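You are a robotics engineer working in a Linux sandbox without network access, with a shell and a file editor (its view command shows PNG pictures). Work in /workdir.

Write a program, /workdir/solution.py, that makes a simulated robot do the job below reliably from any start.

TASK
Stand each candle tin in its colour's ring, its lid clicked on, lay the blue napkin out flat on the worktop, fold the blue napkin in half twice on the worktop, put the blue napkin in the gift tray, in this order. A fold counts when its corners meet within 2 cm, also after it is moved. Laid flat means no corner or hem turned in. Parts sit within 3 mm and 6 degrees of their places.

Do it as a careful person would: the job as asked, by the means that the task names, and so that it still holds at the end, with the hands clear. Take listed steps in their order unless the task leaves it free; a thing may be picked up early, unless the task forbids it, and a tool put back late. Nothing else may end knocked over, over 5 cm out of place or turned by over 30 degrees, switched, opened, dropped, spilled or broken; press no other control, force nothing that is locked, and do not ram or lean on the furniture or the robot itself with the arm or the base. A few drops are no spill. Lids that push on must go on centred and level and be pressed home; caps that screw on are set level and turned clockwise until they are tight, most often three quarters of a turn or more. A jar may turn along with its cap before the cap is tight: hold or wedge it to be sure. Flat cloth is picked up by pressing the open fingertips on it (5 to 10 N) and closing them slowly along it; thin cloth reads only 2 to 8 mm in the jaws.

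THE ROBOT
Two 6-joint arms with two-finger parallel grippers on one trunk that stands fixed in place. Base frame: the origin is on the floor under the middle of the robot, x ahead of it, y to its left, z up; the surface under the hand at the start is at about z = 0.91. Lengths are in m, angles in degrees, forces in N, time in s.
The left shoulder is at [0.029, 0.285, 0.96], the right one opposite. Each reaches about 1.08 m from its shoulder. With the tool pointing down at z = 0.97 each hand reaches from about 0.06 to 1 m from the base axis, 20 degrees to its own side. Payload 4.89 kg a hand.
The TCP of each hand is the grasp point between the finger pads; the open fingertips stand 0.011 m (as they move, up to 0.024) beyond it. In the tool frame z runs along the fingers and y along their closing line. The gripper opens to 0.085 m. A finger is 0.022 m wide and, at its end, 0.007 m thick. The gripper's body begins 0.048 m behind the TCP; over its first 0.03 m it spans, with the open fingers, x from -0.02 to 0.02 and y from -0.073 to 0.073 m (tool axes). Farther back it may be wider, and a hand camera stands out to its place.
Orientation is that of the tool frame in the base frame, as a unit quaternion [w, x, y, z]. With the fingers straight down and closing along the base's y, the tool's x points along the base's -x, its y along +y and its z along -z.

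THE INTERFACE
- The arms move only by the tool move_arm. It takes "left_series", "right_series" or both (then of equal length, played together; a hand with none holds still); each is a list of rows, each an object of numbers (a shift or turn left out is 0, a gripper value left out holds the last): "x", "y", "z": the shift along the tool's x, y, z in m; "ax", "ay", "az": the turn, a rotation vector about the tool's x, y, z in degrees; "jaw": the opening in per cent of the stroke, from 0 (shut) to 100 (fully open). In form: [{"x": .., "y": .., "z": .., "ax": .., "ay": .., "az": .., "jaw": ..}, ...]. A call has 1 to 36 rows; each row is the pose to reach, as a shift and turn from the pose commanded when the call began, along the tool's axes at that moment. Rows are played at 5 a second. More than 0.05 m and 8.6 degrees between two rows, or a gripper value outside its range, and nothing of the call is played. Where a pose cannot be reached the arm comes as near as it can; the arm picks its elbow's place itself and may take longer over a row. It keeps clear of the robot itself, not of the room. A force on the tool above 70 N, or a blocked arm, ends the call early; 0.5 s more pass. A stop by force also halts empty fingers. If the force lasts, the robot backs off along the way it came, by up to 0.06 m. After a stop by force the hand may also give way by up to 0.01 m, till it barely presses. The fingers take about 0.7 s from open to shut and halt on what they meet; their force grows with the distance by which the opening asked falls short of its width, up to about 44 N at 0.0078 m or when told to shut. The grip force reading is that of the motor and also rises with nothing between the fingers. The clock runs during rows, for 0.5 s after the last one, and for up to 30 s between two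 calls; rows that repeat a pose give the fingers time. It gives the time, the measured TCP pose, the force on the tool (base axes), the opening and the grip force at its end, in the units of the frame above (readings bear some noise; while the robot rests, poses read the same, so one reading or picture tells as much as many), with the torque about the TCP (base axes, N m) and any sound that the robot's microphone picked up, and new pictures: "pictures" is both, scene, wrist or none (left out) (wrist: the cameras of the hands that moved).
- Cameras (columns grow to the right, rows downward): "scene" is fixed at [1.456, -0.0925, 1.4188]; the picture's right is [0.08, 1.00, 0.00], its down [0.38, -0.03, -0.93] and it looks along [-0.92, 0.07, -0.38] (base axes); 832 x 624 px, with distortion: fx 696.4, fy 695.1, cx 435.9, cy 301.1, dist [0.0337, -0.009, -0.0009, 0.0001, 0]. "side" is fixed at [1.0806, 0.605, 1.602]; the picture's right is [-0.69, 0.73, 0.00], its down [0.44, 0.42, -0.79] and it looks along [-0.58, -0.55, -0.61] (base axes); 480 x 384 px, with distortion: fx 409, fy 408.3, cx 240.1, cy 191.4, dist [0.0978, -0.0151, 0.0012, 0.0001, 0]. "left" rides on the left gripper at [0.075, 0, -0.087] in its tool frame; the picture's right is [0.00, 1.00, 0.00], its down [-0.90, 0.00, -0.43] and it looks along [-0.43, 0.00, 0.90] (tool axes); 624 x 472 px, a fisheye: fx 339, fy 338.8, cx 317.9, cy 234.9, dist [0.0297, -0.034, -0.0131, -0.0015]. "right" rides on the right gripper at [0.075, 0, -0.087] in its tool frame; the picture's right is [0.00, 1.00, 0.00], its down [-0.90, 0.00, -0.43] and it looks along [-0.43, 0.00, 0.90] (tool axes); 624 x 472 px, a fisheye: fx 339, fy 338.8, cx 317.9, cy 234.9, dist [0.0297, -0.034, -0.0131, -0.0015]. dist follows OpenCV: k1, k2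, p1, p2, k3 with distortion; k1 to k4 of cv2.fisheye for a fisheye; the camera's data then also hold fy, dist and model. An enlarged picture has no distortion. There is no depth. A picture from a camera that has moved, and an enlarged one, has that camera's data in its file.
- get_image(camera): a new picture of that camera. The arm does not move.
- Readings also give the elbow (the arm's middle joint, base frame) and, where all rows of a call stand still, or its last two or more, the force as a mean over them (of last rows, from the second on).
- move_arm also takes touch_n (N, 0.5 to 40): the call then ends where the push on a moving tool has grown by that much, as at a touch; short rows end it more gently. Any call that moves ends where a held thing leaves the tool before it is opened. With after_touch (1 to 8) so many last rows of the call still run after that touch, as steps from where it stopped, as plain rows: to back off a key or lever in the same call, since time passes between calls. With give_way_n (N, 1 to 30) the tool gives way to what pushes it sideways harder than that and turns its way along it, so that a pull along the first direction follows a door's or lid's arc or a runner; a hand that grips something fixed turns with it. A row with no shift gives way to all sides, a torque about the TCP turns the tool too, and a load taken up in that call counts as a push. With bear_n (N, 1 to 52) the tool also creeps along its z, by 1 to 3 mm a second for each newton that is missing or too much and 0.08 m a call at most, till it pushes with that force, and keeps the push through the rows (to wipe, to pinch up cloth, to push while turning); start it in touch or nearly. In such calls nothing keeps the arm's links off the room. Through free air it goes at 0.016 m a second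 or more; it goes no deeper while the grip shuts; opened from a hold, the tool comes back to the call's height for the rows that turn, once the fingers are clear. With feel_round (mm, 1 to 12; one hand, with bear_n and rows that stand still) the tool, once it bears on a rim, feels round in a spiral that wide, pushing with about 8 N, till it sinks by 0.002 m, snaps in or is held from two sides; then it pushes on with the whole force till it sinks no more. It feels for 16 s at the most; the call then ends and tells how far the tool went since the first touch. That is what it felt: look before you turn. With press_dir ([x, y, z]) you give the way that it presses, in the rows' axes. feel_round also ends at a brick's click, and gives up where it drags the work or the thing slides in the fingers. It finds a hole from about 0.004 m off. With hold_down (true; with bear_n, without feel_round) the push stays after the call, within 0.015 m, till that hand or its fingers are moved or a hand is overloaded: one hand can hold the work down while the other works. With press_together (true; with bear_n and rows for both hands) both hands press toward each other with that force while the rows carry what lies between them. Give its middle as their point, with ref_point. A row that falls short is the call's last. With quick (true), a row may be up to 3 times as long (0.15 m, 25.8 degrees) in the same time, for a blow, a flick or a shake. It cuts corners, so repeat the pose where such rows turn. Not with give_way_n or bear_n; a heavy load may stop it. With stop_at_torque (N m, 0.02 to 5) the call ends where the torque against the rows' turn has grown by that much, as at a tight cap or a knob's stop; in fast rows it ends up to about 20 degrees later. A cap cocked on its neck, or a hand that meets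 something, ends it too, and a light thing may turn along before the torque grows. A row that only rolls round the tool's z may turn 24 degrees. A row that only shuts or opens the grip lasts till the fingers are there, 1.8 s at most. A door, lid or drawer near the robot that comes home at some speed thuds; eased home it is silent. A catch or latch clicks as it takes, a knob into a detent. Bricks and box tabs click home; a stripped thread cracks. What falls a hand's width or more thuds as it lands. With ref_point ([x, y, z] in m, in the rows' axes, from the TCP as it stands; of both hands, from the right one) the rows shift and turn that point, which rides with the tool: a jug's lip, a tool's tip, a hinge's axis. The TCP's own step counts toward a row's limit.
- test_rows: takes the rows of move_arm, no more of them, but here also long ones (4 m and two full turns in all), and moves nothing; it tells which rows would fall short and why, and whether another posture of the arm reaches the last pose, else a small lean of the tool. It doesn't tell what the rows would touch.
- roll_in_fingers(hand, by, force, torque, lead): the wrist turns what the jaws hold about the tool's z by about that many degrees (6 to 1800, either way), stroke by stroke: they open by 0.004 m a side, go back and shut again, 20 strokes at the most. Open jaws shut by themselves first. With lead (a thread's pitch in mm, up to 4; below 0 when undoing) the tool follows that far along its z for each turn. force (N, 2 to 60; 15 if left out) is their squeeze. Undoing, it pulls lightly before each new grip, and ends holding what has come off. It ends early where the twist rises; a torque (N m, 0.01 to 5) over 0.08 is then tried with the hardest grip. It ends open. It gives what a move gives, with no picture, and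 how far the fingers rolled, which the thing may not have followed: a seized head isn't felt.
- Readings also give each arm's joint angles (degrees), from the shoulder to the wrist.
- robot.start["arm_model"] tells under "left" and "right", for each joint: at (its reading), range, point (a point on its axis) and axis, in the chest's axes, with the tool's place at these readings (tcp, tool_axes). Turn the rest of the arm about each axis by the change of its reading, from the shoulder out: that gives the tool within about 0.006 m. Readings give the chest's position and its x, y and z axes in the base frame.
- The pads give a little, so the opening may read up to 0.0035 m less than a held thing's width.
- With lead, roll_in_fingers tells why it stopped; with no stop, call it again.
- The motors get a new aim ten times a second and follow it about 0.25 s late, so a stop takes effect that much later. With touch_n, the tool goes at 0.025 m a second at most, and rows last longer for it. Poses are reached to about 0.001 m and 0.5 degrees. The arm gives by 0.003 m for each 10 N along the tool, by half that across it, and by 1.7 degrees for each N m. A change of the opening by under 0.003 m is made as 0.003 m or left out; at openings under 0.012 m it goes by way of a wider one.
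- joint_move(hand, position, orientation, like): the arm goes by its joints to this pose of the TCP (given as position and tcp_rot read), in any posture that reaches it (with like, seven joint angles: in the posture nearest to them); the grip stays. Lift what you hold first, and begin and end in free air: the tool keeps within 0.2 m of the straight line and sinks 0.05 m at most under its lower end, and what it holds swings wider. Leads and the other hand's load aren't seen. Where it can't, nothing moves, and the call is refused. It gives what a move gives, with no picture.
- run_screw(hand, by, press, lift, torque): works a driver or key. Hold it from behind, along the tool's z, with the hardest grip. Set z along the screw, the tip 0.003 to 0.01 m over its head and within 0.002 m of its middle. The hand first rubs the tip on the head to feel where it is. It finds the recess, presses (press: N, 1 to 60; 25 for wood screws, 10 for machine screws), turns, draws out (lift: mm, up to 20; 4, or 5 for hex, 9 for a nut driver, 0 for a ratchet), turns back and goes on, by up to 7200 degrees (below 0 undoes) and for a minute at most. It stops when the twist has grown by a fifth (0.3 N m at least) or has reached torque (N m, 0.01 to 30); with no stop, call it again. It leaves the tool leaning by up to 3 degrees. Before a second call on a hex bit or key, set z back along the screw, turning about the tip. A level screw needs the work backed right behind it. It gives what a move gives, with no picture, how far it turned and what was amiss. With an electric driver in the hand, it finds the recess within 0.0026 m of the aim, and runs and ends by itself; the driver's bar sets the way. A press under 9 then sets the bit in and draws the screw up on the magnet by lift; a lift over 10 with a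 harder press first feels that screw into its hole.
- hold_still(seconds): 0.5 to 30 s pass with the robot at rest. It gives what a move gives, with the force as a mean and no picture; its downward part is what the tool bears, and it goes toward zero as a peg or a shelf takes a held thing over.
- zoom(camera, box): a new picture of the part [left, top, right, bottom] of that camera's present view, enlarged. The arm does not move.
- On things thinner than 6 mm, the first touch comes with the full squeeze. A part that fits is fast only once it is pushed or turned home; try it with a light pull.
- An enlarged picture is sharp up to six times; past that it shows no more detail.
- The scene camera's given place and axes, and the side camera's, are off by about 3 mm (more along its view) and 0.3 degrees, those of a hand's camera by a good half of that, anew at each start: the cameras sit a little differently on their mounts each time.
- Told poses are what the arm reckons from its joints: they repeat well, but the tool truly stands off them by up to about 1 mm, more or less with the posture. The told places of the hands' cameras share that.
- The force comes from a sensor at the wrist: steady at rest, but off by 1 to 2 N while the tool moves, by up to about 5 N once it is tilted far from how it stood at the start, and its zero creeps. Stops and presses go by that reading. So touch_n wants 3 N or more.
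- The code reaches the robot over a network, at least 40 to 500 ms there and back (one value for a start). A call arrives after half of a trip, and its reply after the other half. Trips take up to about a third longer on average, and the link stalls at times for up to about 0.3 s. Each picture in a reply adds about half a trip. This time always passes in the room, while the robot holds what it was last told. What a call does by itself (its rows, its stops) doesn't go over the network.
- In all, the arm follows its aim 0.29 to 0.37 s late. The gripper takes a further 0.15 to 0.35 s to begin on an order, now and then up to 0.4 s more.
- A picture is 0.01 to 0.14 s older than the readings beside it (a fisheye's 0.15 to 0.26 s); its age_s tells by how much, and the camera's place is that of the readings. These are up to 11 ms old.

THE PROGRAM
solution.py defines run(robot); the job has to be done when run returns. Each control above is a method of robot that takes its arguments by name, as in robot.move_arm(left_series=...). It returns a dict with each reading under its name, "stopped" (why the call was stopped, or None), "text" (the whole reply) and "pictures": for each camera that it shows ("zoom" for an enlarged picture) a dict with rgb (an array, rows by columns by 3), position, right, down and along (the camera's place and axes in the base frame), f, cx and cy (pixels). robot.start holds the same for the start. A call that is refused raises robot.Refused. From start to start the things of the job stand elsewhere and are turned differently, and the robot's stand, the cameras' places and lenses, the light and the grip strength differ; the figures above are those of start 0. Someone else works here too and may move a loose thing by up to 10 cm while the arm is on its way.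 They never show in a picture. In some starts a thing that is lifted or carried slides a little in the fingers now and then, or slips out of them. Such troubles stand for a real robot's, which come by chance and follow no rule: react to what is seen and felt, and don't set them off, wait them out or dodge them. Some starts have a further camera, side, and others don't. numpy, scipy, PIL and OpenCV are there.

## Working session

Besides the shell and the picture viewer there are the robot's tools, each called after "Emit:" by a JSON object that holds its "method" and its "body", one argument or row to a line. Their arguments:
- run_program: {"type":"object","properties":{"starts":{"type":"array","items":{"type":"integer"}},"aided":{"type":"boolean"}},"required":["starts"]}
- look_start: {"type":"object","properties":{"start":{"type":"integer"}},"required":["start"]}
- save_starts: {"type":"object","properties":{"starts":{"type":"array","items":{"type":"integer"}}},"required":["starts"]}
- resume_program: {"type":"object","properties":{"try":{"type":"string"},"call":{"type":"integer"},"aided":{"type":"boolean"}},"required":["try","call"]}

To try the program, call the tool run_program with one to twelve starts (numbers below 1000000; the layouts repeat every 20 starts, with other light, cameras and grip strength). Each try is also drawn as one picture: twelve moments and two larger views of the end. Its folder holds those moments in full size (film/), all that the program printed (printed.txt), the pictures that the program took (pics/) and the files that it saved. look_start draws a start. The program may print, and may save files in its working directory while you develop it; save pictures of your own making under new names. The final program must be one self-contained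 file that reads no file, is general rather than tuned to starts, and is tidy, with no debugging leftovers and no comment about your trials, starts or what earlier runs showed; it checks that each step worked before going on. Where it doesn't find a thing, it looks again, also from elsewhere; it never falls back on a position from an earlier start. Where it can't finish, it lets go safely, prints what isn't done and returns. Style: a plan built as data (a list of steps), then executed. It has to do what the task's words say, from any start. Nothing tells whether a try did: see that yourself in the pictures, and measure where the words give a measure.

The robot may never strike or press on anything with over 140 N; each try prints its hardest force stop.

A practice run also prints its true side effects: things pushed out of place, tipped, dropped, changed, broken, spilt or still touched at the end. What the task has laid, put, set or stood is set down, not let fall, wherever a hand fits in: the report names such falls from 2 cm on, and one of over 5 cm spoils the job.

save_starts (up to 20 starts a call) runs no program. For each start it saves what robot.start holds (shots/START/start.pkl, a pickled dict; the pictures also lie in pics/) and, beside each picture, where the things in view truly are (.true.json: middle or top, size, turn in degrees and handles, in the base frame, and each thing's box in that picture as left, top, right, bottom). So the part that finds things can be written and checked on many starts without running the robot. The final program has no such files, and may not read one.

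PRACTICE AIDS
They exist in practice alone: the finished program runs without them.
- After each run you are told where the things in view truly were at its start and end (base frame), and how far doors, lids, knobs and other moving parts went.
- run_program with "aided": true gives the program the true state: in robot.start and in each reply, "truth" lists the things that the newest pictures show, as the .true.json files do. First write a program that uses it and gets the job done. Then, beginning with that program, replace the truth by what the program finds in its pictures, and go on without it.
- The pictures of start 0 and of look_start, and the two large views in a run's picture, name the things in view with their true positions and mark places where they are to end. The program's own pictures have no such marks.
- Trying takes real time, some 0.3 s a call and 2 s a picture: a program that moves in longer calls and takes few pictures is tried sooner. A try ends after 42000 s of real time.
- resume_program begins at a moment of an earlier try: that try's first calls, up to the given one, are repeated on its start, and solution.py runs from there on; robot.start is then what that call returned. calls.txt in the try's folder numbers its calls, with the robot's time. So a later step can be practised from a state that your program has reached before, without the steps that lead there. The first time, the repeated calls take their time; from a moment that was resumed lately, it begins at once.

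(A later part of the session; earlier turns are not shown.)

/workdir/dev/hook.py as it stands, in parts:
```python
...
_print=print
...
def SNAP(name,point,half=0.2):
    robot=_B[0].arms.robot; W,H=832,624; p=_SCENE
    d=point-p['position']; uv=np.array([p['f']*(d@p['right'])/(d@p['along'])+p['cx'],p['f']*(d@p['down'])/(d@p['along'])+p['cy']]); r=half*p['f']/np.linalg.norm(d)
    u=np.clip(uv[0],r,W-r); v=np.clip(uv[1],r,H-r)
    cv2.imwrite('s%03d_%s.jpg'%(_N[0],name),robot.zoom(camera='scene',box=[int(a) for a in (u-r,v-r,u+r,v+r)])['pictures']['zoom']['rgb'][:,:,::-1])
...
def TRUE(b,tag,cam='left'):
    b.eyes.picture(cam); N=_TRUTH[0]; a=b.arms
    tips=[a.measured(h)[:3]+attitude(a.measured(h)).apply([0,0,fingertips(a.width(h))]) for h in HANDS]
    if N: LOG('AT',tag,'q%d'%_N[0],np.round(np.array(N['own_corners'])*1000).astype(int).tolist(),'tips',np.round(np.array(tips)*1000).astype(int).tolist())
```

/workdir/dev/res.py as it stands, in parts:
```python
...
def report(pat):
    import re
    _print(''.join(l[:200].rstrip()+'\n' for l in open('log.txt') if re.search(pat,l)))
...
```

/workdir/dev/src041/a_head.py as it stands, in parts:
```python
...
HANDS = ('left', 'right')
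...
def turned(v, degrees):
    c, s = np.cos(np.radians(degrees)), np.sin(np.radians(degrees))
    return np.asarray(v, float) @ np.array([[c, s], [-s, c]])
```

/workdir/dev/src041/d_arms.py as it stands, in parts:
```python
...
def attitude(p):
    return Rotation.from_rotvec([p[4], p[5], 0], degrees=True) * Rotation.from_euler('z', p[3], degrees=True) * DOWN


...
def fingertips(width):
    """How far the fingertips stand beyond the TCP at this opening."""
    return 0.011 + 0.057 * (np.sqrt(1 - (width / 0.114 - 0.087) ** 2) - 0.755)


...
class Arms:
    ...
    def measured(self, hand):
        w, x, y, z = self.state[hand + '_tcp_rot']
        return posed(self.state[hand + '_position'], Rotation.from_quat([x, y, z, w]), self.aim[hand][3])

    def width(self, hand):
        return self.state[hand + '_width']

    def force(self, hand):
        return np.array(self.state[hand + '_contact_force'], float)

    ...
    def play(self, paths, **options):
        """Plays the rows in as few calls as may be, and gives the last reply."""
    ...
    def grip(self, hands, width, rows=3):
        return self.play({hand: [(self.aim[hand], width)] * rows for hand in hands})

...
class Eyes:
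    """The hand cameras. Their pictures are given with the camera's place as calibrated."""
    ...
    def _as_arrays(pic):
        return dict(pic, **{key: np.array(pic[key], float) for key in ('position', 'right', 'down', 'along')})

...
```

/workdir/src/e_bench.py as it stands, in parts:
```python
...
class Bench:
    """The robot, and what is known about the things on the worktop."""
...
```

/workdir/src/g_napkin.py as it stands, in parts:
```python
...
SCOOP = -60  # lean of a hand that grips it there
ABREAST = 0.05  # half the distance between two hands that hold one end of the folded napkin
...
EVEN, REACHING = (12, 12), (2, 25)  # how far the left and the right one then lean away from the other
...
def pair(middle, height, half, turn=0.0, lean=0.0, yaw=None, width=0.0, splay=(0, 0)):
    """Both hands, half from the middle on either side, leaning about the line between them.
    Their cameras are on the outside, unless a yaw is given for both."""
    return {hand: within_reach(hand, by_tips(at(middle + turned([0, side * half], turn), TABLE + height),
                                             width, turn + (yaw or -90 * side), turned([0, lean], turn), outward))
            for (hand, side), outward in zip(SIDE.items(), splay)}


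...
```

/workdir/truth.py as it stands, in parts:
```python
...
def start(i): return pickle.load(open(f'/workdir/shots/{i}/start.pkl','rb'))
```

```bash
cd /workdir && cut -c1-260 runs/045_start501/log.txt | grep -v '^TRUE' | tail -50; echo ------; cut -c1-300 runs/045_start507/log.txt | head -80
```

```text
68 held [(0.002, 36.8, [0.0, -0.4, -0.8]), (0.002, 36.6, [0.9, 1.1, -0.7])]
71 held [(0.002, 37.3, [-0.1, -2.3, -0.3]), (0.002, 36.9, [0.4, 2.4, -0.1])]
71 half 0.12781712828875919
76 held [(0.002, 37.1, [0.8, 0.1, 0.3]), (0.002, 37.1, [0.2, -0.4, 0.3])]
84 CLOTH q11 ['lay_flat'] sides [286 265 283 269] bulge 10 area 0.875 turn 0 blunt 11 [[501, 208], [497, -79], [763, -78], [770, 205]]
84   TRUE [[772, 212, 911], [766, -74, 924], [493, -78, 884], [506, 211, 886]] open 0.9 top 0.924 d [267 276 286 289 388 403]
100 CLOTH q12 ['lay_flat'] sides [288 288 280 290] bulge 7 area 0.969 turn 0 blunt 7 [[534, 205], [535, -83], [823, -76], [825, 204]]
100   TRUE [[827, 212, 911], [820, -75, 910], [536, -84, 917], [532, 209, 911]] open 0.98 top 0.919 d [284 287 293 295 404 415]
100 done: the napkin laid out flat
118 held [(0.002, 36.9, [-0.3, 0.0, -0.2]), (0.002, 37.4, [-0.6, -0.7, 0.1])]
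122 held [(0.002, 37.0, [-0.1, -2.6, 0.1]), (0.002, 37.1, [0.0, 1.7, 0.2])]
122 half 0.13527854405921683 True 0.145082 -0.0044453144
127 held [(0.002, 37.1, [-1.3, 0.4, -0.1]), (0.002, 36.2, [1.9, -0.6, 0.2])]
127 AT f1hang q13 [[793, -104, 951], [505, -104, 952], [496, -90, 949], [789, -102, 953]] tips [[781, -98, 1080], [508, -95, 1080]]
132 held [(0.002, 36.9, [0.7, -0.1, -0.2]), (0.002, 36.9, [-0.2, 0.8, -0.2])]
132 AT f1held q14 [[788, -7, 912], [501, -4, 914], [495, -1, 905], [786, -4, 911]] tips [[778, 125, 922], [507, 125, 922]]
143 CLOTH q15 ['fold_once'] sides [141 281 141 287] bulge 4 area 0.477 turn -1 blunt 2 [[495, 140], [499, -1], [780, -5], [782, 136]]
143   TRUE [[789, -7, 912], [501, -2, 914], [495, 0, 906], [787, -4, 911]] open 0.5 top 0.922 d [  4  10 286 288 292 294]
143 near end [0.0172 0.0166] True
143 done: the napkin folded once
143 near end [0.0172 0.0166] True
159 held [(0.002, 36.7, [-1.8, 0.1, -3.0]), (0.0024, 36.9, [-6.0, 2.1, -1.0])]
159 AT f2grip q16 [[788, -7, 912], [501, -1, 919], [498, -1, 920], [786, -3, 911]] tips [[511, 120, 915], [510, 20, 912]]
164 held [(0.002, 37.0, [0.8, 0.4, -0.5]), (0.002, 37.3, [1.0, -0.2, -1.0])]
170 held [(0.002, 36.8, [0.1, 0.4, 0.3]), (0.002, 36.6, [-1.3, -1.6, 0.7])]
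174 AT f2up q18 [[500, -44, 911], [615, -51, 1031], [615, -51, 1037], [505, -42, 912]] tips [[615, 70, 1020], [615, -30, 1021]]
174 base [-0.0093  0.0086] -2.9 0.2 [0.5027 0.0286] bite 0.014 edge 0.512
179 held [(0.002, 36.4, [0.7, 0.2, -2.1]), (0.002, 36.6, [2.5, 2.3, -1.2])]
179 AT f2held q19 [[498, -43, 911], [505, -42, 928], [501, -42, 930], [502, -42, 912]] tips [[520, 78, 922], [515, -22, 922]]
181 AT f2open q20 [[498, -43, 911], [505, -43, 930], [498, -42, 929], [502, -42, 912]] tips [[519, 78, 926], [515, -22, 926]]
184 AT f2out q21 [[498, -43, 910], [502, -43, 915], [495, -42, 912], [502, -42, 911]] tips [[480, 80, 959], [476, -19, 960]]
192 CLOTH q22 ['fold_again'] sides [144 144 143 146] bulge 4 area 0.250 turn -3 blunt 2 [[505, 99], [498, -44], [642, -51], [651, 91]]
192   TRUE [[498, -43, 910], [502, -43, 915], [495, -42, 912], [502, -42, 911]] open 0.26 top 0.925 d [4 4 4 6 7 8]
192 near end [0.0069 0.0135] False
208 CLOTH q23 ['fold_again'] sides [143 146 142 144] bulge 4 area 0.249 turn -0 blunt 1 [[498, 98], [497, -44], [642, -46], [642, 95]]
208   TRUE [[497, -44, 910], [501, -44, 916], [494, -43, 912], [501, -43, 911]] open 0.26 top 0.925 d [4 4 5 7 7 8]
208 near end [0.014  0.0153] False
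208 done: the napkin folded twice
212 near end [0.014  0.0153] False
234 held [(0.0027, 36.7, [0.1, -0.6, -2.9]), (0.0088, 4.8, [-7.9, 0.8, -1.2])]
243 trouble with "the napkin put in the tray": the fingers did not take its end cleanly
252 CLOTH q25 ['put_in_tray'] sides [142 141 142 142] bulge 4 area 0.243 turn -3 blunt 1 [[498, 99], [493, -43], [634, -50], [640, 92]]
252   TRUE [[494, -44, 908], [496, -43, 913], [491, -43, 910], [497, -42, 910]] open 0.26 top 0.925 d [3 4 4 5 6 6]
254 CLOTH q26 ['put_in_tray'] sides [142 145 143 145] bulge 4 area 0.249 turn -2 blunt 2 [[498, 99], [493, -43], [638, -51], [643, 92]]
254   TRUE [[494, -44, 908], [496, -43, 913], [491, -43, 910], [497, -42, 910]] open 0.26 top 0.925 d [3 4 4 5 6 6]
258 near end [0.0137 0.019 ] False
280 held [(0.0027, 36.7, [0.0, 0.0, -2.6]), (0.0088, 4.7, [-7.3, 1.4, -1.4])]
289 trouble with "the napkin put in the tray": the fingers did not take its end cleanly
294 NOT DONE: the napkin put in the tray
294 cal {'left': array([-0.00158501,  0.00024199,  0.00180741]), 'right': array([-0.00125021, -0.00206115, -0.00215015])} edge 0.5119999999999999 tray [0.654 0.536] 0.0 real 766
------
6   fit q2 ring [0.5578 0.5005 0.923 ] [1.8 3.5 0. ] 0.0 0.52
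13   fit q3 ring [0.5586 0.5012 0.923 ] [ 2.6  4.2 -0. ] 0.0 0.46
17   fit q4 ring [0.5575 0.5002 0.9224] [ 1.5  1.2 -0.6] 0.0 0.3
17   fit q4 ring [0.5574 0.5731 0.9218] [ 1.4  0.1 -1.2] 0.0 0.29
17   fit q4 ring [0.6531 0.5    0.9214] [ 1.1  1.  -1.6] 0.0 0.29
17   fit q4 ring [0.6532 0.5735 0.9208] [ 1.2  0.5 -2.2] 0.0 0.28
21 done: the gift tray found
23   discs q6 pale(0.51,-0.49)[-0.01,-0.01] purple(0.67,-0.25)[0.36,0.47] teal(0.50,-0.16)[-0.50,-0.09] pale(0.53,-0.35)[0.11,-0.14] orange(0.69,-0.15)[0.38,-0.83] pale(0.68,-0.36)[0.12,-0.23] pink(0.54,-0.28)[0.41,-0.06] pale(0.59,-0.48)[0.12,-0.16]
27   fit q7 tin [ 0.5436 -0.2819  0.9459] [5.1 0.7 1.9] 0.0 0.56
34   fit q8 tin [ 0.5406 -0.2844  0.9453] [ 2.1 -1.8  1.3] 0.0 0.53
34 done: the right camera calibrated
38 CLOTH q9 ['lay_flat'] sides [142 152 121 236] bulge 41 area 0.294 turn -15 blunt 25 [[496, 120], [527, -18], [675, -55], [723, 56]]
38   TRUE [[650, 60, 911], [703, -18, 911], [595, -79, 911], [525, 96, 911]] open 0.33 top 0.957 d [ 94 124 130 149 188 211]
38 hem {'left': (array([0.52608551, 0.09434022]), -106.41211162733029), 'right': (array([ 0.58646588, -0.06151341]), 156.37215700695367)}
52 held [(0.0016, 33.4, [0.2, 0.1, 0.1]), (0.002, 33.7, [0.1, -0.3, -0.6])]
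57 held [(0.0016, 33.9, [-0.5, -0.2, -0.9]), (0.002, 33.3, [0.3, -0.4, -1.1])]
59 held [(0.0016, 33.8, [-0.6, -1.9, -0.4]), (0.002, 33.6, [0.6, 1.3, -0.9])]
59 half 0.114035199315384
64 held [(0.0016, 33.4, [0.0, -0.6, 0.1]), (0.002, 33.9, [0.0, 0.7, -0.5])]
71 CLOTH q10 ['lay_flat'] sides [270 259 276 276] bulge 12 area 0.858 turn 1 blunt 5 [[443, 198], [449, -72], [708, -65], [718, 211]]
71   TRUE [[718, 219, 911], [715, -66, 911], [450, -69, 881], [451, 201, 906]] open 0.89 top 0.928 d [267 268 271 285 376 395]
85 CLOTH q11 ['lay_flat'] sides [278 288 277 290] bulge 11 area 0.952 turn 2 blunt 6 [[485, 194], [489, -84], [776, -64], [774, 213]]
85   TRUE [[773, 221, 911], [782, -64, 911], [488, -81, 911], [488, 198, 911]] open 0.97 top 0.922 d [279 285 286 294 394 415]
85 hem {'left': (array([0.49298395, 0.18155774]), -88.18506601796076), 'right': (array([ 0.50101389, -0.06889781]), 93.112661498401)}
107 held [(0.0016, 34.0, [0.0, 0.0, 0.0]), (0.002, 34.2, [0.0, 0.1, -0.2])]
110 held [(0.0016, 34.2, [-0.2, -0.3, -0.5]), (0.002, 33.6, [0.1, -0.3, -1.4])]
112 held [(0.0016, 33.8, [-0.3, -1.8, -0.9]), (0.002, 34.1, [0.2, 1.3, -1.0])]
112 half 0.12558988616704905
117 held [(0.0016, 33.4, [-0.1, -0.6, -0.3]), (0.002, 34.0, [0.1, 0.7, -0.6])]
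123 CLOTH q12 ['lay_flat'] sides [280 249 281 261] bulge 7 area 0.832 turn 1 blunt 8 [[451, 207], [458, -73], [707, -67], [712, 214]]
123   TRUE [[712, 223, 911], [714, -67, 911], [453, -73, 874], [453, 202, 877]] open 0.89 top 0.916 d [262 264 275 290 376 395]
137 CLOTH q13 ['lay_flat'] sides [285 288 280 293] bulge 8 area 0.964 turn 2 blunt 5 [[480, 203], [486, -82], [774, -66], [772, 215]]
137   TRUE [[773, 223, 911], [781, -66, 911], [485, -81, 911], [485, 202, 911]] open 0.98 top 0.921 d [283 289 289 296 399 419]
137 done: the napkin laid out flat
149 held [(0.002, 34.0, [-0.3, -0.1, -0.1]), (0.002, 33.7, [0.1, -0.4, -0.5])]
152 held [(0.002, 34.0, [-0.2, -2.4, -0.6]), (0.002, 33.6, [-0.5, 2.4, -0.7])]
152 half 0.13556694281205012 True 0.15302467 -0.0021867752
157 held [(0.002, 34.1, [-0.6, 0.4, -0.5]), (0.002, 34.3, [0.3, -0.1, -0.4])]
157 AT f1hang q14 [[740, -98, 946], [449, -109, 945], [443, -97, 948], [726, -97, 953]] tips [[727, -96, 1078], [456, -94, 1078]]
161 held [(0.002, 33.6, [0.4, 0.5, -0.8]), (0.002, 33.6, [-0.7, -0.9, 0.2])]
161 AT f1held q15 [[739, -7, 912], [449, -9, 912], [445, -6, 906], [724, 10, 915]] tips [[726, 125, 922], [457, 125, 921]]
169 CLOTH q16 ['fold_once'] sides [143 287 143 285] bulge 5 area 0.476 turn 0 blunt 5 [[445, 137], [448, -5], [735, -8], [730, 135]]
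169   TRUE [[739, -8, 911], [449, -9, 912], [446, -6, 905], [724, 9, 916]] open 0.49 top 0.922 d [  8  23 276 279 290 293]
169 near end [0.0162 0.013 ] True
169 done: the napkin folded once
169 near end [0.0162 0.013 ] True
184 held [(0.002, 34.2, [-0.1, -0.7, 0.9]), (0.002, 33.5, [2.1, -0.8, 1.4])]
184 AT f2grip q17 [[738, -7, 911], [451, -8, 921], [449, -6, 922], [723, 10, 916]] tips [[461, 116, 915], [461, 17, 915]]
189 held [(0.002, 34.0, [-0.5, 0.3, -0.9]), (0.002, 33.6, [0.6, 0.3, -1.1])]
194 held [(0.002, 34.0, [0.4, 0.4, 0.4]), (0.002, 33.8, [-0.5, 0.3, 0.1])]
198 AT f2up q19 [[446, -39, 910], [564, -54, 1033], [563, -52, 1036], [460, -29, 912]] tips [[564, 70, 1022], [564, -29, 1022]]
198 base [-0.0108  0.0128] -3.4 1.1 [0.4502 0.0328] bite 0.0118 edge 0.461
202 held [(0.002, 33.8, [0.3, -0.4, -1.4]), (0.002, 33.9, [2.1, -0.9, -0.9])]
202 AT f2held q20 [[438, -37, 907], [445, -41, 928], [444, -39, 928], [452, -22, 911]] tips [[466, 82, 921], [458, -18, 922]]
204 AT f2open q21 [[438, -37, 904], [444, -40, 929], [442, -38, 930], [452, -23, 910]] tips [[466, 81, 926], [458, -17, 926]]
206 AT f2out q22 [[438, -37, 905], [442, -41, 914], [439, -39, 912], [452, -23, 910]] tips [[429, 84, 960], [422, -16, 961]]
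212 CLOTH q23 ['fold_again'] sides [146 140 144 145] bulge 4 area 0.247 turn -4 blunt 2 [[449, 106], [440, -40], [580, -49], [594, 94]]
212   TRUE [[438, -37, 905], [442, -41, 914], [439, -39, 912], [452, -23, 910]] open 0.26 top 0.923 d [ 4  7 11 20 21 21]
212 near end [0.0117 0.0241] False
212 done: the napkin folded twice
216 near end [0.0117 0.0241] False
236 held [(0.0029, 33.6, [0.4, -0.6, -0.7]), (0.0072, 4.2, [-3.4, -1.6, -1.1])]
244 trouble with "the napkin put in the tray": the fingers did not take its end cleanly
252 CLOTH q25 ['put_in_tray'] sides [145 135 144 144] bulge 4 area 0.240 turn -6 blunt 3 [[448, 105], [440, -39], [575, -52], [591, 91]]
252   TRUE [[435, -36, 903], [438, -40, 912], [436, -38, 908], [449, -22, 908]] open 0.26 top 0.923 d [ 5  5 10 20 21 21]
253 CLOTH q26 ['put_in_tray'] sides [144 139 144 144] bulge 4 area 0.244 turn -5 blunt 2 [[449, 106], [437, -38], [576, -53], [592, 91]]
253   TRUE [[435, -36, 903], [438, -40, 912], [436, -38, 908], [449, -22, 908]] open 0.26 top 0.923 d [ 5  5 10 20 21 21]
257 near end [0.0122 0.0285] False
271 CLOTH q28 ['put_in_tray'] sides [145 139 142 143] bulge 4 area 0.240 turn -1 blunt 2 [[447, 97], [446, -48], [586, -51], [589, 92]]
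271   TRUE [[444, -47, 907], [450, -49, 916], [446, -48, 914], [458, -31, 911]] open 0.25 top 0.924 d [ 5  7 11 20 21 22]
271 near end [0.0147 0.0181] False
286 held [(0.0032, 34.2, [0.2, -0.8, 0.2]), (0.0032, 33.4, [-3.6, -0.6, 4.6])]
293 held [(0.0029, 33.7, [-0.4, -0.5, -0.8]), (0.0032, 33.7, [2.1, -0.7, -0.8])]
297 held [(0.0029, 34.0, [0.1, -0.8, -0.5]), (0.0032, 33.7, [1.8, -0.5, -0.5])]
308 CLOTH q29 ['put_in_tray'] sides [149 144 147 142] bulge 4 area 0.251 turn -0 blunt 2 [[534, 437], [530, 288], [675, 286], [676, 433]]
308   TRUE [[528, 291, 918], [536, 289, 923], [531, 290, 922], [541, 306, 917]] open 0.25 top 0.93 d [ 5  5 10 19 20 20]
308 done: the napkin put in the tray
308 cal {'left': array([3.41600422e-04, 4.12333260e-04, 1.13337784e-05]), 'right': array([-0.001234  , -0.00148472,  0.00155994])} edge 0.461 tray [0.604 0.536] 0.0 real 898
```

```bash
cd /workdir && ls runs/045_start501; grep -n "" runs/045_start501/calls.txt | cut -c1-330 | tail -42
```

```text
c009_lay_flat.jpg
c010_lay_flat.jpg
c011_lay_flat.jpg
c012_lay_flat.jpg
c015_fold_once.jpg
c022_fold_again.jpg
c023_fold_again.jpg
c025_put_in_tray.jpg
c026_put_in_tray.jpg
calls.txt
film
film.png
log.txt
pics
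printed.txt
q001.pkl
q002.pkl
q003.pkl
q004.pkl
q005.pkl
q006.pkl
q007.pkl
q008.pkl
q009.pkl
q010.pkl
q011.pkl
q012.pkl
q013.pkl
q014.pkl
q015.pkl
q016.pkl
q017.pkl
q018.pkl
q019.pkl
q020.pkl
q021.pkl
q022.pkl
q023.pkl
q024.pkl
q025.pkl
q026.pkl
q027.pkl
solution.py
74:74 181.5 s get_image
75:75 184.5 s move_arm
76:76 184.8 s get_image
77:77 187.6 s move_arm
78:78 191.6 s move_arm
79:79 191.9 s get_image
80:80 196.3 s move_arm
81:81 197.9 s move_arm
82:82 199.3 s move_arm
83:83 200.8 s move_arm
84:84 202.2 s move_arm
85:85 203.8 s move_arm
86:86 207.7 s move_arm
87:87 208.0 s get_image
88:88 211.8 s move_arm
89:89 212.1 s get_image
90:90 218.5 s move_arm
91:91 220.2 s move_arm
92:92 222.4 s move_arm
93:93 224.0 s move_arm
94:94 233.5 s move_arm
95:95 237.1 s move_arm
96:96 240.1 s move_arm
97:97 243.3 s move_arm
98:98 245.5 s move_arm
99:99 247.7 s move_arm
100:100 251.8 s move_arm
101:101 252.0 s get_image
102:102 254.1 s move_arm
103:103 254.4 s get_image
104:104 258.2 s move_arm
105:105 258.5 s get_image
106:106 264.9 s move_arm
107:107 266.4 s move_arm
108:108 268.7 s move_arm
109:109 270.3 s move_arm
110:110 279.8 s move_arm
111:111 283.3 s move_arm
112:112 286.3 s move_arm
113:113 289.3 s move_arm
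114:114 291.5 s move_arm
115:115 293.5 s move_arm
```

```bash
cd /workdir && cat mk.sh; cat dev/res.py; echo ----; cat dev/r3.py; echo ----; cat dev/naponly.py; echo; ls dev; cat src/e_bench.py
```

```text
cat src/[a-g]_*.py src/z_run.py dev/hook.py $@ > solution.py && python -c "import solution"

# resume harness: rebuild the bench
def resumed(robot,filled=True):
    robot.start['pictures']={h:robot.get_image(camera=h)['pictures'][h] for h in HANDS}
    robot.start.update({k:v for k,v in robot.hold_still(seconds=.5).items() if k!='pictures'})
    global _SCENE
    _SCENE=Eyes._as_arrays(robot.get_image(camera='scene')['pictures']['scene'])
    b=Bench(robot); b.filled=[filled]*4; b.survey_tray()
    b.calibrate('left',at(b.slots()[0],LID_TOP if filled else RING_TOP),LID if filled else RING,(-90,90)); b.survey_tray()
    b.middle=b.tray[1]-.47
    b.edge=round((b.tray[0]-.148-.007)/.05)*.05+.011; LOG('edge',b.edge,b.eyes.error)
    return b
def report(pat):
    import re
    _print(''.join(l[:200].rstrip()+'\n' for l in open('log.txt') if re.search(pat,l)))
def ZOOM(b,name,point,half=.04,hand='left'):
    cv2.imwrite('z_%s.jpg'%name,b.eyes.close_up(hand,point,half)['rgb'][:,:,::-1])
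----
def run(robot):
    robot.start['pictures']={h:robot.get_image(camera=h)['pictures'][h] for h in HANDS}
    robot.start.update({k:v for k,v in robot.hold_still(seconds=.5).items() if k!='pictures'})
    global _SCENE
    _SCENE=Eyes._as_arrays(robot.get_image(camera='scene')['pictures']['scene'])
    b=bench=Bench(robot); arms=b.arms; b.edge=.560; y=.02 if 0 else (arms.aim['left'][1]+arms.aim['right'][1])/2; bite=.018; flap=NAPKIN/2-bite; half=.0705; askew=0
    def page(angle): return NAPKIN / 2 + flap * np.cos(np.radians(angle)), 0.012 + 0.8 * flap * np.sin(np.radians(angle))
    def see(tag):
        pic=b.eyes.picture('left'); f=find_end(pic,np.array([b.edge,y])); LOG('END',tag,f and (np.round(f[0],4),round(f[1],1)))
        TRUE(b,tag,'right'); SNAP(tag,np.array([b.edge+.07,y,.95]),.13); return f
    corner,turn=see('a105'); base=corner-turned([STRIPE,half+.0015],turn)
    def over_base(run, z, lean, width=0.0):
        return pair(base + turned([run, 0], turn), z, ABREAST, turn - askew, lean, width=width, splay=EVEN)
    for k,stop in enumerate(((.085,.085,-22),(.062,.058,-44),(.044,.036,-60),(.03,.02,-60),(.014,.012,-60))):
        arms.go(over_base(*stop),step=.02); see('b%d'%k)
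    bite=.014
    gap = max(map(arms.width, HANDS)) + 0.01
    arms.go(over_base(bite, 0.01 + gap / 2, SCOOP, gap), width=gap, rest=3); see('open')
    go_through(arms, [over_base(-0.022, 0.008 + gap / 2, SCOOP, gap), over_base(-0.025, 0.05, -40, gap)], step=0.01); see('out')
    report('AT')
----

LAY_FLAT=LAY_FLAT._replace(tries=3)
PLAN=PLAN[:2]+[LAY_FLAT]+[s._replace(tries=2) for s in PLAN[-3:]]
_rec=recover
def recover(b):
    _rec(b)
    if isinstance(__import__('sys').exc_info()[1],Rumpled): PLAN[:]=[s._replace(tries=0) for s in PLAN]; globals()['LAY_FLAT']=PLAN[2]

corners.py
e1.py
e11.py
e12.py
e2.py
e3.py
e4.py
e5.py
e6.py
e7.py
e8.py
e9.py
e_v2.py.txt
ed.py
end032.txt
end041.txt
f_v1.py.txt
f_v2.py.txt
fake.py
final_028.py.txt
final_032.py.txt
final_041.py.txt
g_v2.py.txt
g_v3.py.txt
g_v4.py.txt
g_v5.py.txt
hook.py
k1.py
k2.py
k3.py
k4.py
lib.py
lib2.py
naponly.py
naprec.py
prof.py
r1.py
r2.py
r3.py
res.py
src028
src032
src041
sv.py
t_askew.py
t_at.py
t_bite.py
t_corner.py
t_curl.py
t_d.py
t_det.py
t_det2.py
t_ear.py
t_end.py
t_fit.py
t_fold1.py
t_fold2.py
t_half.py
t_len.py
t_len2.py
t_mask.py
t_mid.py
t_out.py
t_path.py
t_reach.py
t_seq.py
t_shear.py
t_slide.py
t_snap.py
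t_span.py
t_tip.py
t_tip2.py
t_tip3.py
t_tip4.py
t_white.py
t_white2.py
xlib.py

# ---------------------------------------------------------------- the bench

SAFE = 1.03  # TCP height at which empty fingers pass over everything in the work area


class Bench:
    """The robot, and what is known about the things on the worktop."""

    def __init__(self, robot):
        self.arms = Arms(robot)
        self.eyes = Eyes(robot, self.arms)
        self.tray, self.tray_turn = None, 0.0
        self.middle = None  # of the free part of the worktop, across
        self.edge = None  # x of the worktop's front edge
        self.ring_colours = ()
        self.filled = [False] * len(SLOTS)
        self.discs = []
        self.last_held = None  # the hand and the place at which the one now being dealt with was last held
        self.next_up = None  # one that was left at a known spot and is to be taken from there
        self.napkin = np.zeros((0, 2))
        self.cloth = None
        self.white_far = True  # whether the white edge is at the far end of the doubled napkin
        self.creased = False  # whether the napkin has been folded, and so tends to stay doubled
        self.misses = 0  # pinches in a row that did not take the hem
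        self.hem_faces = (0, 0)  # the way that the napkin's loose hem was left, if known

    def slots(self):
        return self.tray + turned(SLOTS, self.tray_turn)

    def travel(self, hand, goal, **options):
        """Takes an empty hand to the goal over the top of things, the other hand out of its way."""
        other = HANDS[hand == 'left']
        ways = {hand: goal}
        if SIDE[other] * (self.arms.aim[other][1] - goal[1]) < 0.4:
            y = SIDE[other] * max(SIDE[other] * goal[1] + 0.42, 0.35)
            ways[other] = pose((0.5, np.clip(y, -0.7, 0.7), 1.15))
        rising = {h: within_reach(h, raised(self.arms.aim[h], SAFE)) for h in ways if self.arms.aim[h][2] < SAFE - 0.025}
        if rising:
            self.arms.go(rising)
        self.arms.go(ways, rest=1, **options)

    def look_down(self, hand, xy, height):
        self.travel(hand, self.eyes.viewpoint(hand, xy, height), width=STROKE)
        return self.eyes.picture(hand)

    def survey_tray(self):
        """Finds the tray's rings, looking from further places if need be."""
        first = np.array([0.6, 0.45]) if self.tray is None else self.tray
        for offset in ((0, 0), (0, -0.2), (0.12, 0.15), (-0.12, 0)):
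            pic = self.look_down('left', first + offset, 0.42)
            found = find_slots(pic, first + offset, 0.26, self.filled, self.tray_turn)
            if found:
                self.tray, self.tray_turn = found
                return pic
        raise Trouble('the gift tray is not to be seen')

    def is_loose(self, disc):
        """Whether the disc lies in the work area, and is neither an empty ring nor something put in its place."""
        x, y = disc.seen[:2] - [self.edge, self.tray[1]]
        in_place = any(apart(disc.top(TIN_TOP if full else RING_TOP), slot) < (0.012 if full else 0.008)
                       for slot, full in zip(self.slots(), self.filled))
        return -1.17 < y < 0.1 and 0 < x < (0.42 if y < -0.32 else 0.25) and not in_place

    def look_over(self, hand, xy):
        """Notes where the loose things round xy are, and gives the picture."""
        pic = self.look_down(hand, xy, 0.43)
        for disc in filter(self.is_loose, find_discs(pic, xy, (0.25, 0.36))):
            if all(apart(disc.seen, other.seen) > 0.035 for other in self.discs):
                self.discs.append(disc)
        view = TopView(pic, (self.edge + 0.17, self.middle), 0.3, TABLE + 0.015, 0.002)
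        cloth = outline(view, blue(view))
        if cloth is not None and abs(cloth[:, 1].mean() - xy[1]) < 0.4:
            self.napkin = cloth[::3]
        return pic

    def survey_discs(self, wanted):
        """Finds the loose tins and lids, from one place after another till wanted(discs) picks one."""
        x, y = self.edge + 0.17, self.middle
        places = [('right', (x, y - 0.3)), ('left', (x, y + 0.25)), ('right', (x + 0.08, y - 0.1)),
                  ('right', (x, y - 0.5)), ('left', self.tray)]
        self.discs = []
        for hand, xy in [self.last_held] + places if self.last_held else places:
            self.look_over(hand, xy)
            disc = wanted(self.discs)
            if disc:
                return disc
        raise Trouble('it is not to be seen')

    def room(self, points):
        """Free distance on the worktop round each point, up to the nearest tin, lid, napkin or tray."""
        points = np.atleast_2d(points)[:, :2]
        local = np.abs(turned(points - self.tray, -self.tray_turn) - [0, -0.097])
        gaps = [np.linalg.norm(np.maximum(local - [TRAY_HALF, 0.176], 0), axis=1)]
        gaps += [np.linalg.norm(points - disc.seen[:2], axis=1) - LID.radius for disc in self.discs]
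        if len(self.napkin):
            hull = cv2.convexHull(self.napkin.astype(np.float32))
            gaps.append([-cv2.pointPolygonTest(hull, tuple(map(float, p)), True) for p in points])
        return np.min(gaps, axis=0)

    def measure(self, hand, guess, shape, **options):
        """Top of the round thing near the guess, or None if there is none."""
        top, _, clarity = fit_circle(self.eyes.close_up(hand, guess), guess, shape, **options)
        return top if clarity > 0.4 else None

    def calibrate(self, hand, top, shape, yaws):
        """Finds the error in the camera's stated place from two opposite views of one round thing."""
        seen, turns = [], []
        for yaw in yaws:
            self.travel(hand, self.eyes.over(hand, top[:2], SAFE, yaw))
            seen.append(self.measure(hand, top, shape, reach=0.014, depth=0.012))
            turns.append(attitude(self.arms.measured(hand)).as_matrix()[:2, :2])
            if seen[-1] is None:
                raise Trouble('the thing to calibrate on has gone')
        error = np.append(np.linalg.solve(turns[0] - turns[1], (seen[1] - seen[0])[:2]), np.mean(seen, 0)[2] - top[2])
        if np.linalg.norm(error) > 0.012:
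            raise Trouble('the two views disagree')
        self.eyes.error[hand] += error


def get_bearings(bench):
    """Finds the tray, the colours of its rings and the worktop's edge, and calibrates the left camera."""
    bench.survey_tray()
    bench.calibrate('left', at(bench.slots()[0], RING_TOP), RING, (-90, 90))
    pic = bench.look_down('left', bench.tray, 0.24)
    found = find_slots(pic, bench.tray, 0.09, bench.filled, bench.tray_turn)
    if not found:
        raise Trouble('the gift tray has moved')
    bench.tray, bench.tray_turn = found
    tops = [fit_circle(pic, at(xy, RING_TOP), RING, depth=0.002)[0] for xy in bench.slots()]
    bench.ring_colours = ring_colours(pic, [top[:2] for top in tops])
    bench.middle = bench.tray[1] - 0.47
    beyond = np.array([bench.tray[0] - TRAY_HALF, bench.middle + 0.05])
    bench.edge = find_edge(bench.look_down('left', beyond + [0.06, 0], 0.4), beyond)


def calibrate_right(bench):
    def turns(disc):
        return [bench.eyes.over('right', disc.seen[:2], SAFE, yaw) for yaw in (-90, 90)]

    def tin_within_reach(discs):
        return min((d for d in discs if colour_of(d.shade) != 'pale'), default=None,
                   key=lambda d: max(span('right', p) for p in turns(d)))

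    bench.calibrate('right', bench.survey_discs(tin_within_reach).top(TABLE + TIN.height), TIN, (-90, 90))
```

```bash
cd /workdir && cat dev/hook.py; cat > dev/r4.py <<'EOF'
def run(robot):
    robot.start['pictures']={h:robot.get_image(camera=h)['pictures'][h] for h in HANDS}
    robot.start.update({k:v for k,v in robot.hold_still(seconds=.5).items() if k!='pictures'})
    global _SCENE
    _SCENE=Eyes._as_arrays(robot.get_image(camera='scene')['pictures']['scene'])
    b=bench=Bench(robot); arms=b.arms; b.edge=.512; splay=REACHING
    tips=[arms.measured(h)[:3] + attitude(arms.measured(h)).apply([0, 0, fingertips(0.06)]) for h in HANDS]
    y=(tips[0][1]+tips[1][1])/2
    def lower_tips(run, z, width):
        middle = np.array([run, z]) + turned([width / 2, 0], -SCOOP)
        return pair([bench.edge + middle[0], y], middle[1], ABREAST, lean=SCOOP, width=width, splay=splay)
    _print([np.round(arms.aim[h]-lower_tips(-.008,-.036,.06)[h],4) for h in HANDS], [arms.force(h) for h in HANDS])
    rise = [(z, w, w) for z, w in zip(np.linspace(-0.032, -0.008, 6), np.linspace(0.055, 0.03, 6))]
    rise += [(-0.008, 0.03, w) for w in (0.03, 0.02, 0.01, 0, 0, 0, 0)]
    r=arms.play({hand: [(lower_tips(-0.008, z, w)[hand], opening) for z, w, opening in rise] for hand in HANDS})
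    _print(r['text'])
    SNAP('a',np.array([b.edge,y,.91]),.1)
    for k in range(3):
        r=arms.grip(HANDS,0.0,rows=2)
        _print(r['t'],r['stopped'],[(arms.width(h), arms.state[h + '_finger_force'], np.round(arms.force(h), 1).tolist()) for h in HANDS])
    TRUE(b,'g','right')
    SNAP('b',np.array([b.edge,y,.91]),.1)
    report('AT')
EOF
./mk.sh dev/res.py dev/r4.py
```

```text
# ---- dev harness
import time as _time, pickle as _pickle
_T0=_time.time(); _B=[None]; _N=[0]
def LOG(*a):
    open('log.txt','a').write(' '.join(str(x) for x in ('%.0f'%_B[0].arms.state['t'],)+a)+'\n')
_print=print
def print(*a):
    LOG(*a); 
    if a[0]!='done:': _print('%.0f'%_B[0].arms.state['t'],*a)
_init=Bench.__init__
def _i(s,r): _B[0]=s; _init(s,r)
_TRUTH=[None]
Bench.__init__=_i
_play=Arms._play
def _p(s,paths,options):
    r=_play(s,paths,options)
    extra=[l for l in r['text'].split('\n') if not l.startswith(('left','right','t:','chest')) and 'as much as was asked' not in l and l.strip()]
    if extra: LOG('  TEXT',list(paths),{k:v for k,v in options.items()},' | '.join(extra)[:260])
    for h,p in paths.items():
        d=s.measured(h)-p[-1][0]
        if not r['stopped'] and 'bear_n' not in options and np.linalg.norm(d[:3])>0.004: LOG('  SHORT',h,np.round(p[-1][0],3),np.round(d,3),s.force(h))
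    return r
Arms._play=_p
_corr=Eyes._corrected
def _c(s,hand,pic):
    pic=_corr(s,hand,pic); _N[0]+=1
    _pickle.dump({k:v for k,v in pic.items() if k!='rgb'}|dict(hand=hand,t=s.arms.state['t'],png=cv2.imencode('.png',pic['rgb'])[1]),open('q%03d.pkl'%_N[0],'wb')); return pic
Eyes._corrected=_c
_fit=fit_circle
def fit_circle(pic,guess,shape,**k):
    r=_fit(pic,guess,shape,**k); LOG('  fit q%d'%_N[0],{TIN:'tin',LID:'lid',RING:'ring'}[shape],np.round(r[0],4),np.round((r[0]-guess)*1000,1),round(r[1],1),round(r[2],2)); return r
_fd=find_discs
def find_discs(*a):
    D=_fd(*a); LOG('  discs q%d'%_N[0],' '.join('%s(%.2f,%.2f)[%.2f,%.2f]'%(colour_of(d.shade),*d.seen[:2],*d.shade) for d in D)); return D
_run=run
def run(robot):
    _run(robot); b=_B[0]; LOG('cal',b.eyes.error,'edge',b.edge,'tray',b.tray,b.tray_turn,'real',round(_time.time()-_T0))

def _pic(s,hand):
    r=s.robot.get_image(camera=hand); n=[t for t in r.get('truth',[]) if t['name']=='blue napkin']; _TRUTH[0]=n[0] if n else None
    return s._corrected(hand,r['pictures'][hand])
Eyes.picture=_pic
def LOGCLOTH(c):
    N=_TRUTH[0]; step=[f.function for f in __import__('inspect').stack(0) if f.function in ('lay_flat','fold_once','fold_again','put_in_tray')]
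    LOG('CLOTH q%d'%_N[0],step[:1],'sides',np.round(c.sides*1000).astype(int),'bulge %.0f area %.3f turn %.0f blunt %.0f'%(c.bulge*1000,c.area/NAPKIN**2,c.turn,c.blunt.max()*1000),np.round(c.corners*1000).astype(int).tolist())
    if N:
        C=np.array(N['own_corners']); D=np.linalg.norm(C[:,None]-C[None],axis=-1)
        LOG('  TRUE',np.round(C*1000).astype(int).tolist(),'open',N['lies_open'],'top',N['top_z'],'d',np.round(np.sort(D[np.triu_indices(4,1)])*1000).astype(int))
    im=np.ascontiguousarray(c.view.rgb[::-1,::-1,::-1].astype(np.uint8)); px=lambda p: tuple(int(a) for a in (len(im)-1-c.view.pixel(p))[::-1])
    for k in c.corners: cv2.circle(im,px(k),2,(0,0,255),-1)
    for k in (N['own_corners'] if N else []): cv2.circle(im,px(k[:2]),2,(0,255,0),-1)
    cv2.imwrite('c%03d_%s.jpg'%(_N[0],step[0] if step else ''),im[100:-100,100:-100] if len(im)>500 else im)
def SNAP(name,point,half=0.2):
    robot=_B[0].arms.robot; W,H=832,624; p=_SCENE
    d=point-p['position']; uv=np.array([p['f']*(d@p['right'])/(d@p['along'])+p['cx'],p['f']*(d@p['down'])/(d@p['along'])+p['cy']]); r=half*p['f']/np.linalg.norm(d)
    u=np.clip(uv[0],r,W-r); v=np.clip(uv[1],r,H-r)
    cv2.imwrite('s%03d_%s.jpg'%(_N[0],name),robot.zoom(camera='scene',box=[int(a) for a in (u-r,v-r,u+r,v+r)])['pictures']['zoom']['rgb'][:,:,::-1])
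def WRIST(name,h):
    cv2.imwrite('w%03d_%s.jpg'%(_N[0],name),(255*(_B[0].arms.robot.get_image(camera=h)['pictures'][h]['rgb'][60:420,130:500,::-1]/255.)**0.7).astype(np.uint8))
_run2=run
def run(robot):
    global _SCENE
    _SCENE=Eyes._as_arrays((robot.start['pictures'].get('scene') or robot.get_image(camera='scene')['pictures']['scene']))
    _run2(robot)
V={}
def FAIL(what,b):
    if V.get('fail')==what:
        V['fail']='done'
        if what=='drop': b.arms.grip(['right'],.03); b.arms.grip(['right'],0,rows=4)
        else: raise Rumpled('forced')

def TRUE(b,tag,cam='left'):
    b.eyes.picture(cam); N=_TRUTH[0]; a=b.arms
    tips=[a.measured(h)[:3]+attitude(a.measured(h)).apply([0,0,fingertips(a.width(h))]) for h in HANDS]
    if N: LOG('AT',tag,'q%d'%_N[0],np.round(np.array(N['own_corners'])*1000).astype(int).tolist(),'tips',np.round(np.array(tips)*1000).astype(int).tolist())
```

Emit:
{"method": "resume_program", "body": {
  "try": "045_start501",
  "call": 93,
  "aided": true
}}

```text
start 501: the program ran to its end; ended at 237 s after 11 calls; force stops 0; side effects: gf napkin is still touched; picture: runs/046_start501/film.png
truly, at the start (base frame, m): candle tin middle [0.621, -0.212, 0.927], turned 77.0 degrees; candle tin middle [0.581, -0.293, 0.927], turned 34.0 degrees; candle tin middle [0.832, -0.077, 0.927], turned 98.0 degrees; candle tin middle [0.669, -0.129, 0.927], turned 7.0 degrees; tin lid middle [0.572, -0.41, 0.916], turned -17.0 degrees; tin lid middle [0.571, -0.492, 0.916], turned 94.0 degrees; tin lid middle [0.702, -0.411, 0.916], turned -97.0 degrees; tin lid middle [0.729, -0.494, 0.916], turned 25.0 degrees; blue napkin middle [0.651, 0.013, 0.926], its own corners [[0.681, 0.071, 0.911], [0.717, -0.03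, 0.911], [0.608, -0.084, 0.914], [0.569, 0.126, 0.911]], 29% lying open; worktop top [0.9, 0.12, 0.91], turned -90.0 degrees; gift tray top [0.655, 0.364, 0.914], turned -90.0 degrees; gift tray middle [0.655, 0.44, 0.922], turned -90.0 degrees; scallop shell middle [0.826, 0.316, 0.919], turned -134.0 degrees; whelk shell middle [0.811, 0.372, 0.923], turned 64.0 degrees
truly, at the end (base frame, m): candle tin middle [0.621, -0.212, 0.927], turned 77.0 degrees; candle tin middle [0.581, -0.293, 0.927], turned 34.0 degrees; candle tin middle [0.844, -0.079, 0.927], turned 91.0 degrees; candle tin middle [0.669, -0.129, 0.927], turned 7.0 degrees; tin lid middle [0.572, -0.41, 0.916], turned -17.0 degrees; tin lid middle [0.571, -0.492, 0.916], turned 94.0 degrees; tin lid middle [0.702, -0.411, 0.916], turned -97.0 degrees; tin lid middle [0.729, -0.494, 0.916], turned 25.0 degrees; blue napkin middle [0.567, 0.022, 0.914], its own corners [[0.501, -0.044, 0.923], [0.503, -0.043, 0.924], [0.499, -0.044, 0.926], [0.504, -0.043, 0.922]], 26% lying open; worktop top [0.9, 0.12, 0.91], turned -90.0 degrees; gift tray top [0.655, 0.364, 0.914], turned -90.0 degrees; top linen drawer unit drawer middle [0.742, -0.255, 0.776], slid to -0.0 (shut 0.0, open 0.475); gift tray middle [0.655, 0.44, 0.922], turned -90.0 degrees; scallop shell middle [0.826, 0.316, 0.919], turned -134.0 degrees; whelk shell middle [0.811, 0.372, 0.923], turned 64.0 degrees
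truly, parts that move: kitchen scale tare button slides from 0 (shut) to 2 (open) mm: -0 at the start, -0 to -0 on the way, -0 at the end; top linen drawer unit drawer slides from 0 (shut) to 475 (open) mm: -0 at the start, -0 to -0 on the way, -0 at the end; right glassware cupboard door turns from 0 (shut) to 94 (open) degrees: 0 at the start, 0 to 0 on the way, 0 at the end; second linen drawer unit drawer slides from 0 (shut) to 475 (open) mm: 0 at the start, 0 to 0 on the way, 0 at the end
[array([-0.    , -0.0003,  0.0001,  0.0314, -0.0378, -0.0928]), array([ 0.0004,  0.0004, -0.0003,  0.1685, -0.2025,  0.0761])] [array([-0.6, -0.2, -2.5]), array([ 2.6,  1.6, -1.3])]
t: 231.6
left_position: [0.4906, 0.0778, 0.9272]
left_tcp_rot: [0.364, 0.617, 0.607, 0.344]
left_contact_force: [0.0, -0.2, -2.7]
left_mean force: [-0.06, -0.1, -2.8]
left_moment: [-0.03, -0.5, 0.0]
left_width: 0.0027
left_finger_force: 36.5
left_joint angles: [37.0, 27.3, 0.0, 134.1, 216.4, 119.6, -69.7]
left_elbow: [0.2122, 0.2972, 1.3381]
right_position: [0.4914, -0.0332, 0.929]
right_tcp_rot: [-0.483, 0.672, -0.519, 0.212]
right_contact_force: [-1.0, 1.1, 4.5]
right_mean force: [-1.05, 1.1, 0.46]
right_moment: [-0.01, -0.11, 0.23]
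right_width: 0.0027
right_finger_force: 36.8
right_joint angles: [28.4, 30.0, 0.0, 136.7, 230.4, 89.9, -76.1]
right_elbow: [0.2429, -0.3129, 1.328]
left joints allow a turn about the tool's z of: [100.0, -240.0]
right joints allow a turn about the tool's z of: [250.0, -100.0]
chest position: [-0.0002, 0.0001, 0.9599]
chest axes: [[1.0, 0.0, 0.0002], [0.0, 1.0, 0.0], [-0.0002, 0.0, 1.0]]
233.5 None [(0.0027, 36.6, [0.1, 0.1, -2.6]), (0.0027, 36.9, [-0.8, 1.0, 4.6])]
234.9 None [(0.0027, 36.6, [-0.3, 0.2, -2.6]), (0.0027, 37.3, [-1.0, 1.1, 4.7])]
236.3 None [(0.0027, 37.2, [-0.4, -0.3, -3.0]), (0.0027, 36.8, [-1.1, 1.5, 4.7])]
236 AT g q1 [[501, -44, 923], [503, -43, 924], [499, -44, 926], [504, -43, 922]] tips [[512, 77, 915], [511, -23, 918]]
```

```bash
cd /workdir && cat > dev/r4.py <<'EOF'
def run(robot):
    _print(robot.start['text'])
    robot.start['pictures']={h:robot.get_image(camera=h)['pictures'][h] for h in HANDS}
    robot.start.update({k:v for k,v in robot.hold_still(seconds=.5).items() if k!='pictures'})
    global _SCENE
    _SCENE=Eyes._as_arrays(robot.get_image(camera='scene')['pictures']['scene'])
    b=bench=Bench(robot); arms=b.arms; b.edge=.512; splay=REACHING
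    _print([(arms.width(h), arms.state[h + '_finger_force'], np.round(arms.force(h), 1).tolist()) for h in HANDS])
    for k in range(3):
        r=arms.grip(HANDS,0.0,rows=2)
        _print(r['t'],r['stopped'],[(arms.width(h), arms.state[h + '_finger_force'], np.round(arms.force(h), 1).tolist()) for h in HANDS])
    TRUE(b,'g','right')
    report('AT')
EOF
./mk.sh dev/res.py dev/r4.py
```

```text
(no output)
```

Emit:
{"method": "resume_program", "body": {
  "try": "045_start501",
  "call": 94,
  "aided": true
}}

```text
start 501: the program ran to its end; ended at 241 s after 8 calls; force stops 0; side effects: gf napkin is still touched; picture: runs/047_start501/film.png
truly, at the start (base frame, m): candle tin middle [0.621, -0.212, 0.927], turned 77.0 degrees; candle tin middle [0.581, -0.293, 0.927], turned 34.0 degrees; candle tin middle [0.832, -0.077, 0.927], turned 98.0 degrees; candle tin middle [0.669, -0.129, 0.927], turned 7.0 degrees; tin lid middle [0.572, -0.41, 0.916], turned -17.0 degrees; tin lid middle [0.571, -0.492, 0.916], turned 94.0 degrees; tin lid middle [0.702, -0.411, 0.916], turned -97.0 degrees; tin lid middle [0.729, -0.494, 0.916], turned 25.0 degrees; blue napkin middle [0.651, 0.013, 0.926], its own corners [[0.681, 0.071, 0.911], [0.717, -0.03, 0.911], [0.608, -0.084, 0.914], [0.569, 0.126, 0.911]], 29% lying open; worktop top [0.9, 0.12, 0.91], turned -90.0 degrees; gift tray top [0.655, 0.364, 0.914], turned -90.0 degrees; gift tray middle [0.655, 0.44, 0.922], turned -90.0 degrees; scallop shell middle [0.826, 0.316, 0.919], turned -134.0 degrees; whelk shell middle [0.811, 0.372, 0.923], turned 64.0 degrees
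truly, at the end (base frame, m): candle tin middle [0.621, -0.212, 0.927], turned 77.0 degrees; candle tin middle [0.581, -0.293, 0.927], turned 34.0 degrees; candle tin middle [0.844, -0.079, 0.927], turned 91.0 degrees; candle tin middle [0.669, -0.129, 0.927], turned 7.0 degrees; tin lid middle [0.572, -0.41, 0.916], turned -17.0 degrees; tin lid middle [0.571, -0.492, 0.916], turned 94.0 degrees; tin lid middle [0.702, -0.411, 0.916], turned -97.0 degrees; tin lid middle [0.729, -0.494, 0.916], turned 25.0 degrees; blue napkin middle [0.568, 0.024, 0.913], its own corners [[0.498, -0.044, 0.916], [0.501, -0.044, 0.918], [0.495, -0.043, 0.919], [0.501, -0.043, 0.915]], 26% lying open; worktop top [0.9, 0.12, 0.91], turned -90.0 degrees; gift tray top [0.655, 0.364, 0.914], turned -90.0 degrees; top linen drawer unit drawer middle [0.742, -0.255, 0.776], slid to -0.0 (shut 0.0, open 0.475); gift tray middle [0.655, 0.44, 0.922], turned -90.0 degrees; scallop shell middle [0.826, 0.316, 0.919], turned -134.0 degrees; whelk shell middle [0.811, 0.372, 0.923], turned 64.0 degrees
truly, parts that move: top linen drawer unit drawer slides from 0 (shut) to 475 (open) mm: -0 at the start, -0 to -0 on the way, -0 at the end; second linen drawer unit drawer slides from 0 (shut) to 475 (open) mm: 0 at the start, 0 to 0 on the way, 0 at the end
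t: 233.5
left_position: [0.4905, 0.0772, 0.9266]
left_tcp_rot: [0.364, 0.617, 0.607, 0.344]
left_contact_force: [0.1, -0.6, -2.9]
left_mean force: [0.01, -0.51, -2.89]
left_moment: [0.02, -0.53, 0.04]
left_width: 0.0027
left_finger_force: 37.0
left_joint angles: [37.1, 27.5, 0.0, 134.0, 216.4, 119.8, -69.6]
left_elbow: [0.212, 0.296, 1.337]
right_position: [0.4901, -0.0328, 0.9238]
right_tcp_rot: [-0.476, 0.677, -0.521, 0.21]
right_contact_force: [-7.9, 0.8, -1.2]
right_mean force: [-6.42, 0.78, -1.47]
right_moment: [-0.03, 0.33, 0.25]
right_width: 0.0088
right_finger_force: 4.5
right_joint angles: [28.6, 30.1, 0.0, 136.8, 229.6, 90.0, -76.2]
right_elbow: [0.2439, -0.312, 1.328]
left joints allow a turn about the tool's z of: [100.0, -240.0]
right joints allow a turn about the tool's z of: [250.0, -90.0]
chest position: [-0.0002, 0.0001, 0.9599]
chest axes: [[1.0, 0.0, 0.0002], [0.0, 1.0, 0.0], [-0.0002, 0.0, 1.0]]
[(0.0027, 36.7, [0.1, -0.6, -3.1]), (0.0088, 4.6, [-7.9, 0.8, -1.3])]
237.6 None [(0.0027, 36.8, [0.2, -0.7, -2.7]), (0.0088, 5.5, [-7.9, 1.0, -1.2])]
239.0 None [(0.0027, 36.8, [0.1, -0.7, -2.9]), (0.0088, 4.6, [-7.9, 0.5, -1.2])]
240.4 None [(0.0027, 36.9, [-0.2, -0.8, -3.0]), (0.0088, 5.2, [-7.7, 0.5, -1.2])]
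240 AT g q1 [[498, -44, 916], [501, -44, 918], [495, -43, 919], [501, -43, 915]] tips [[512, 76, 914], [510, -22, 912]]
```

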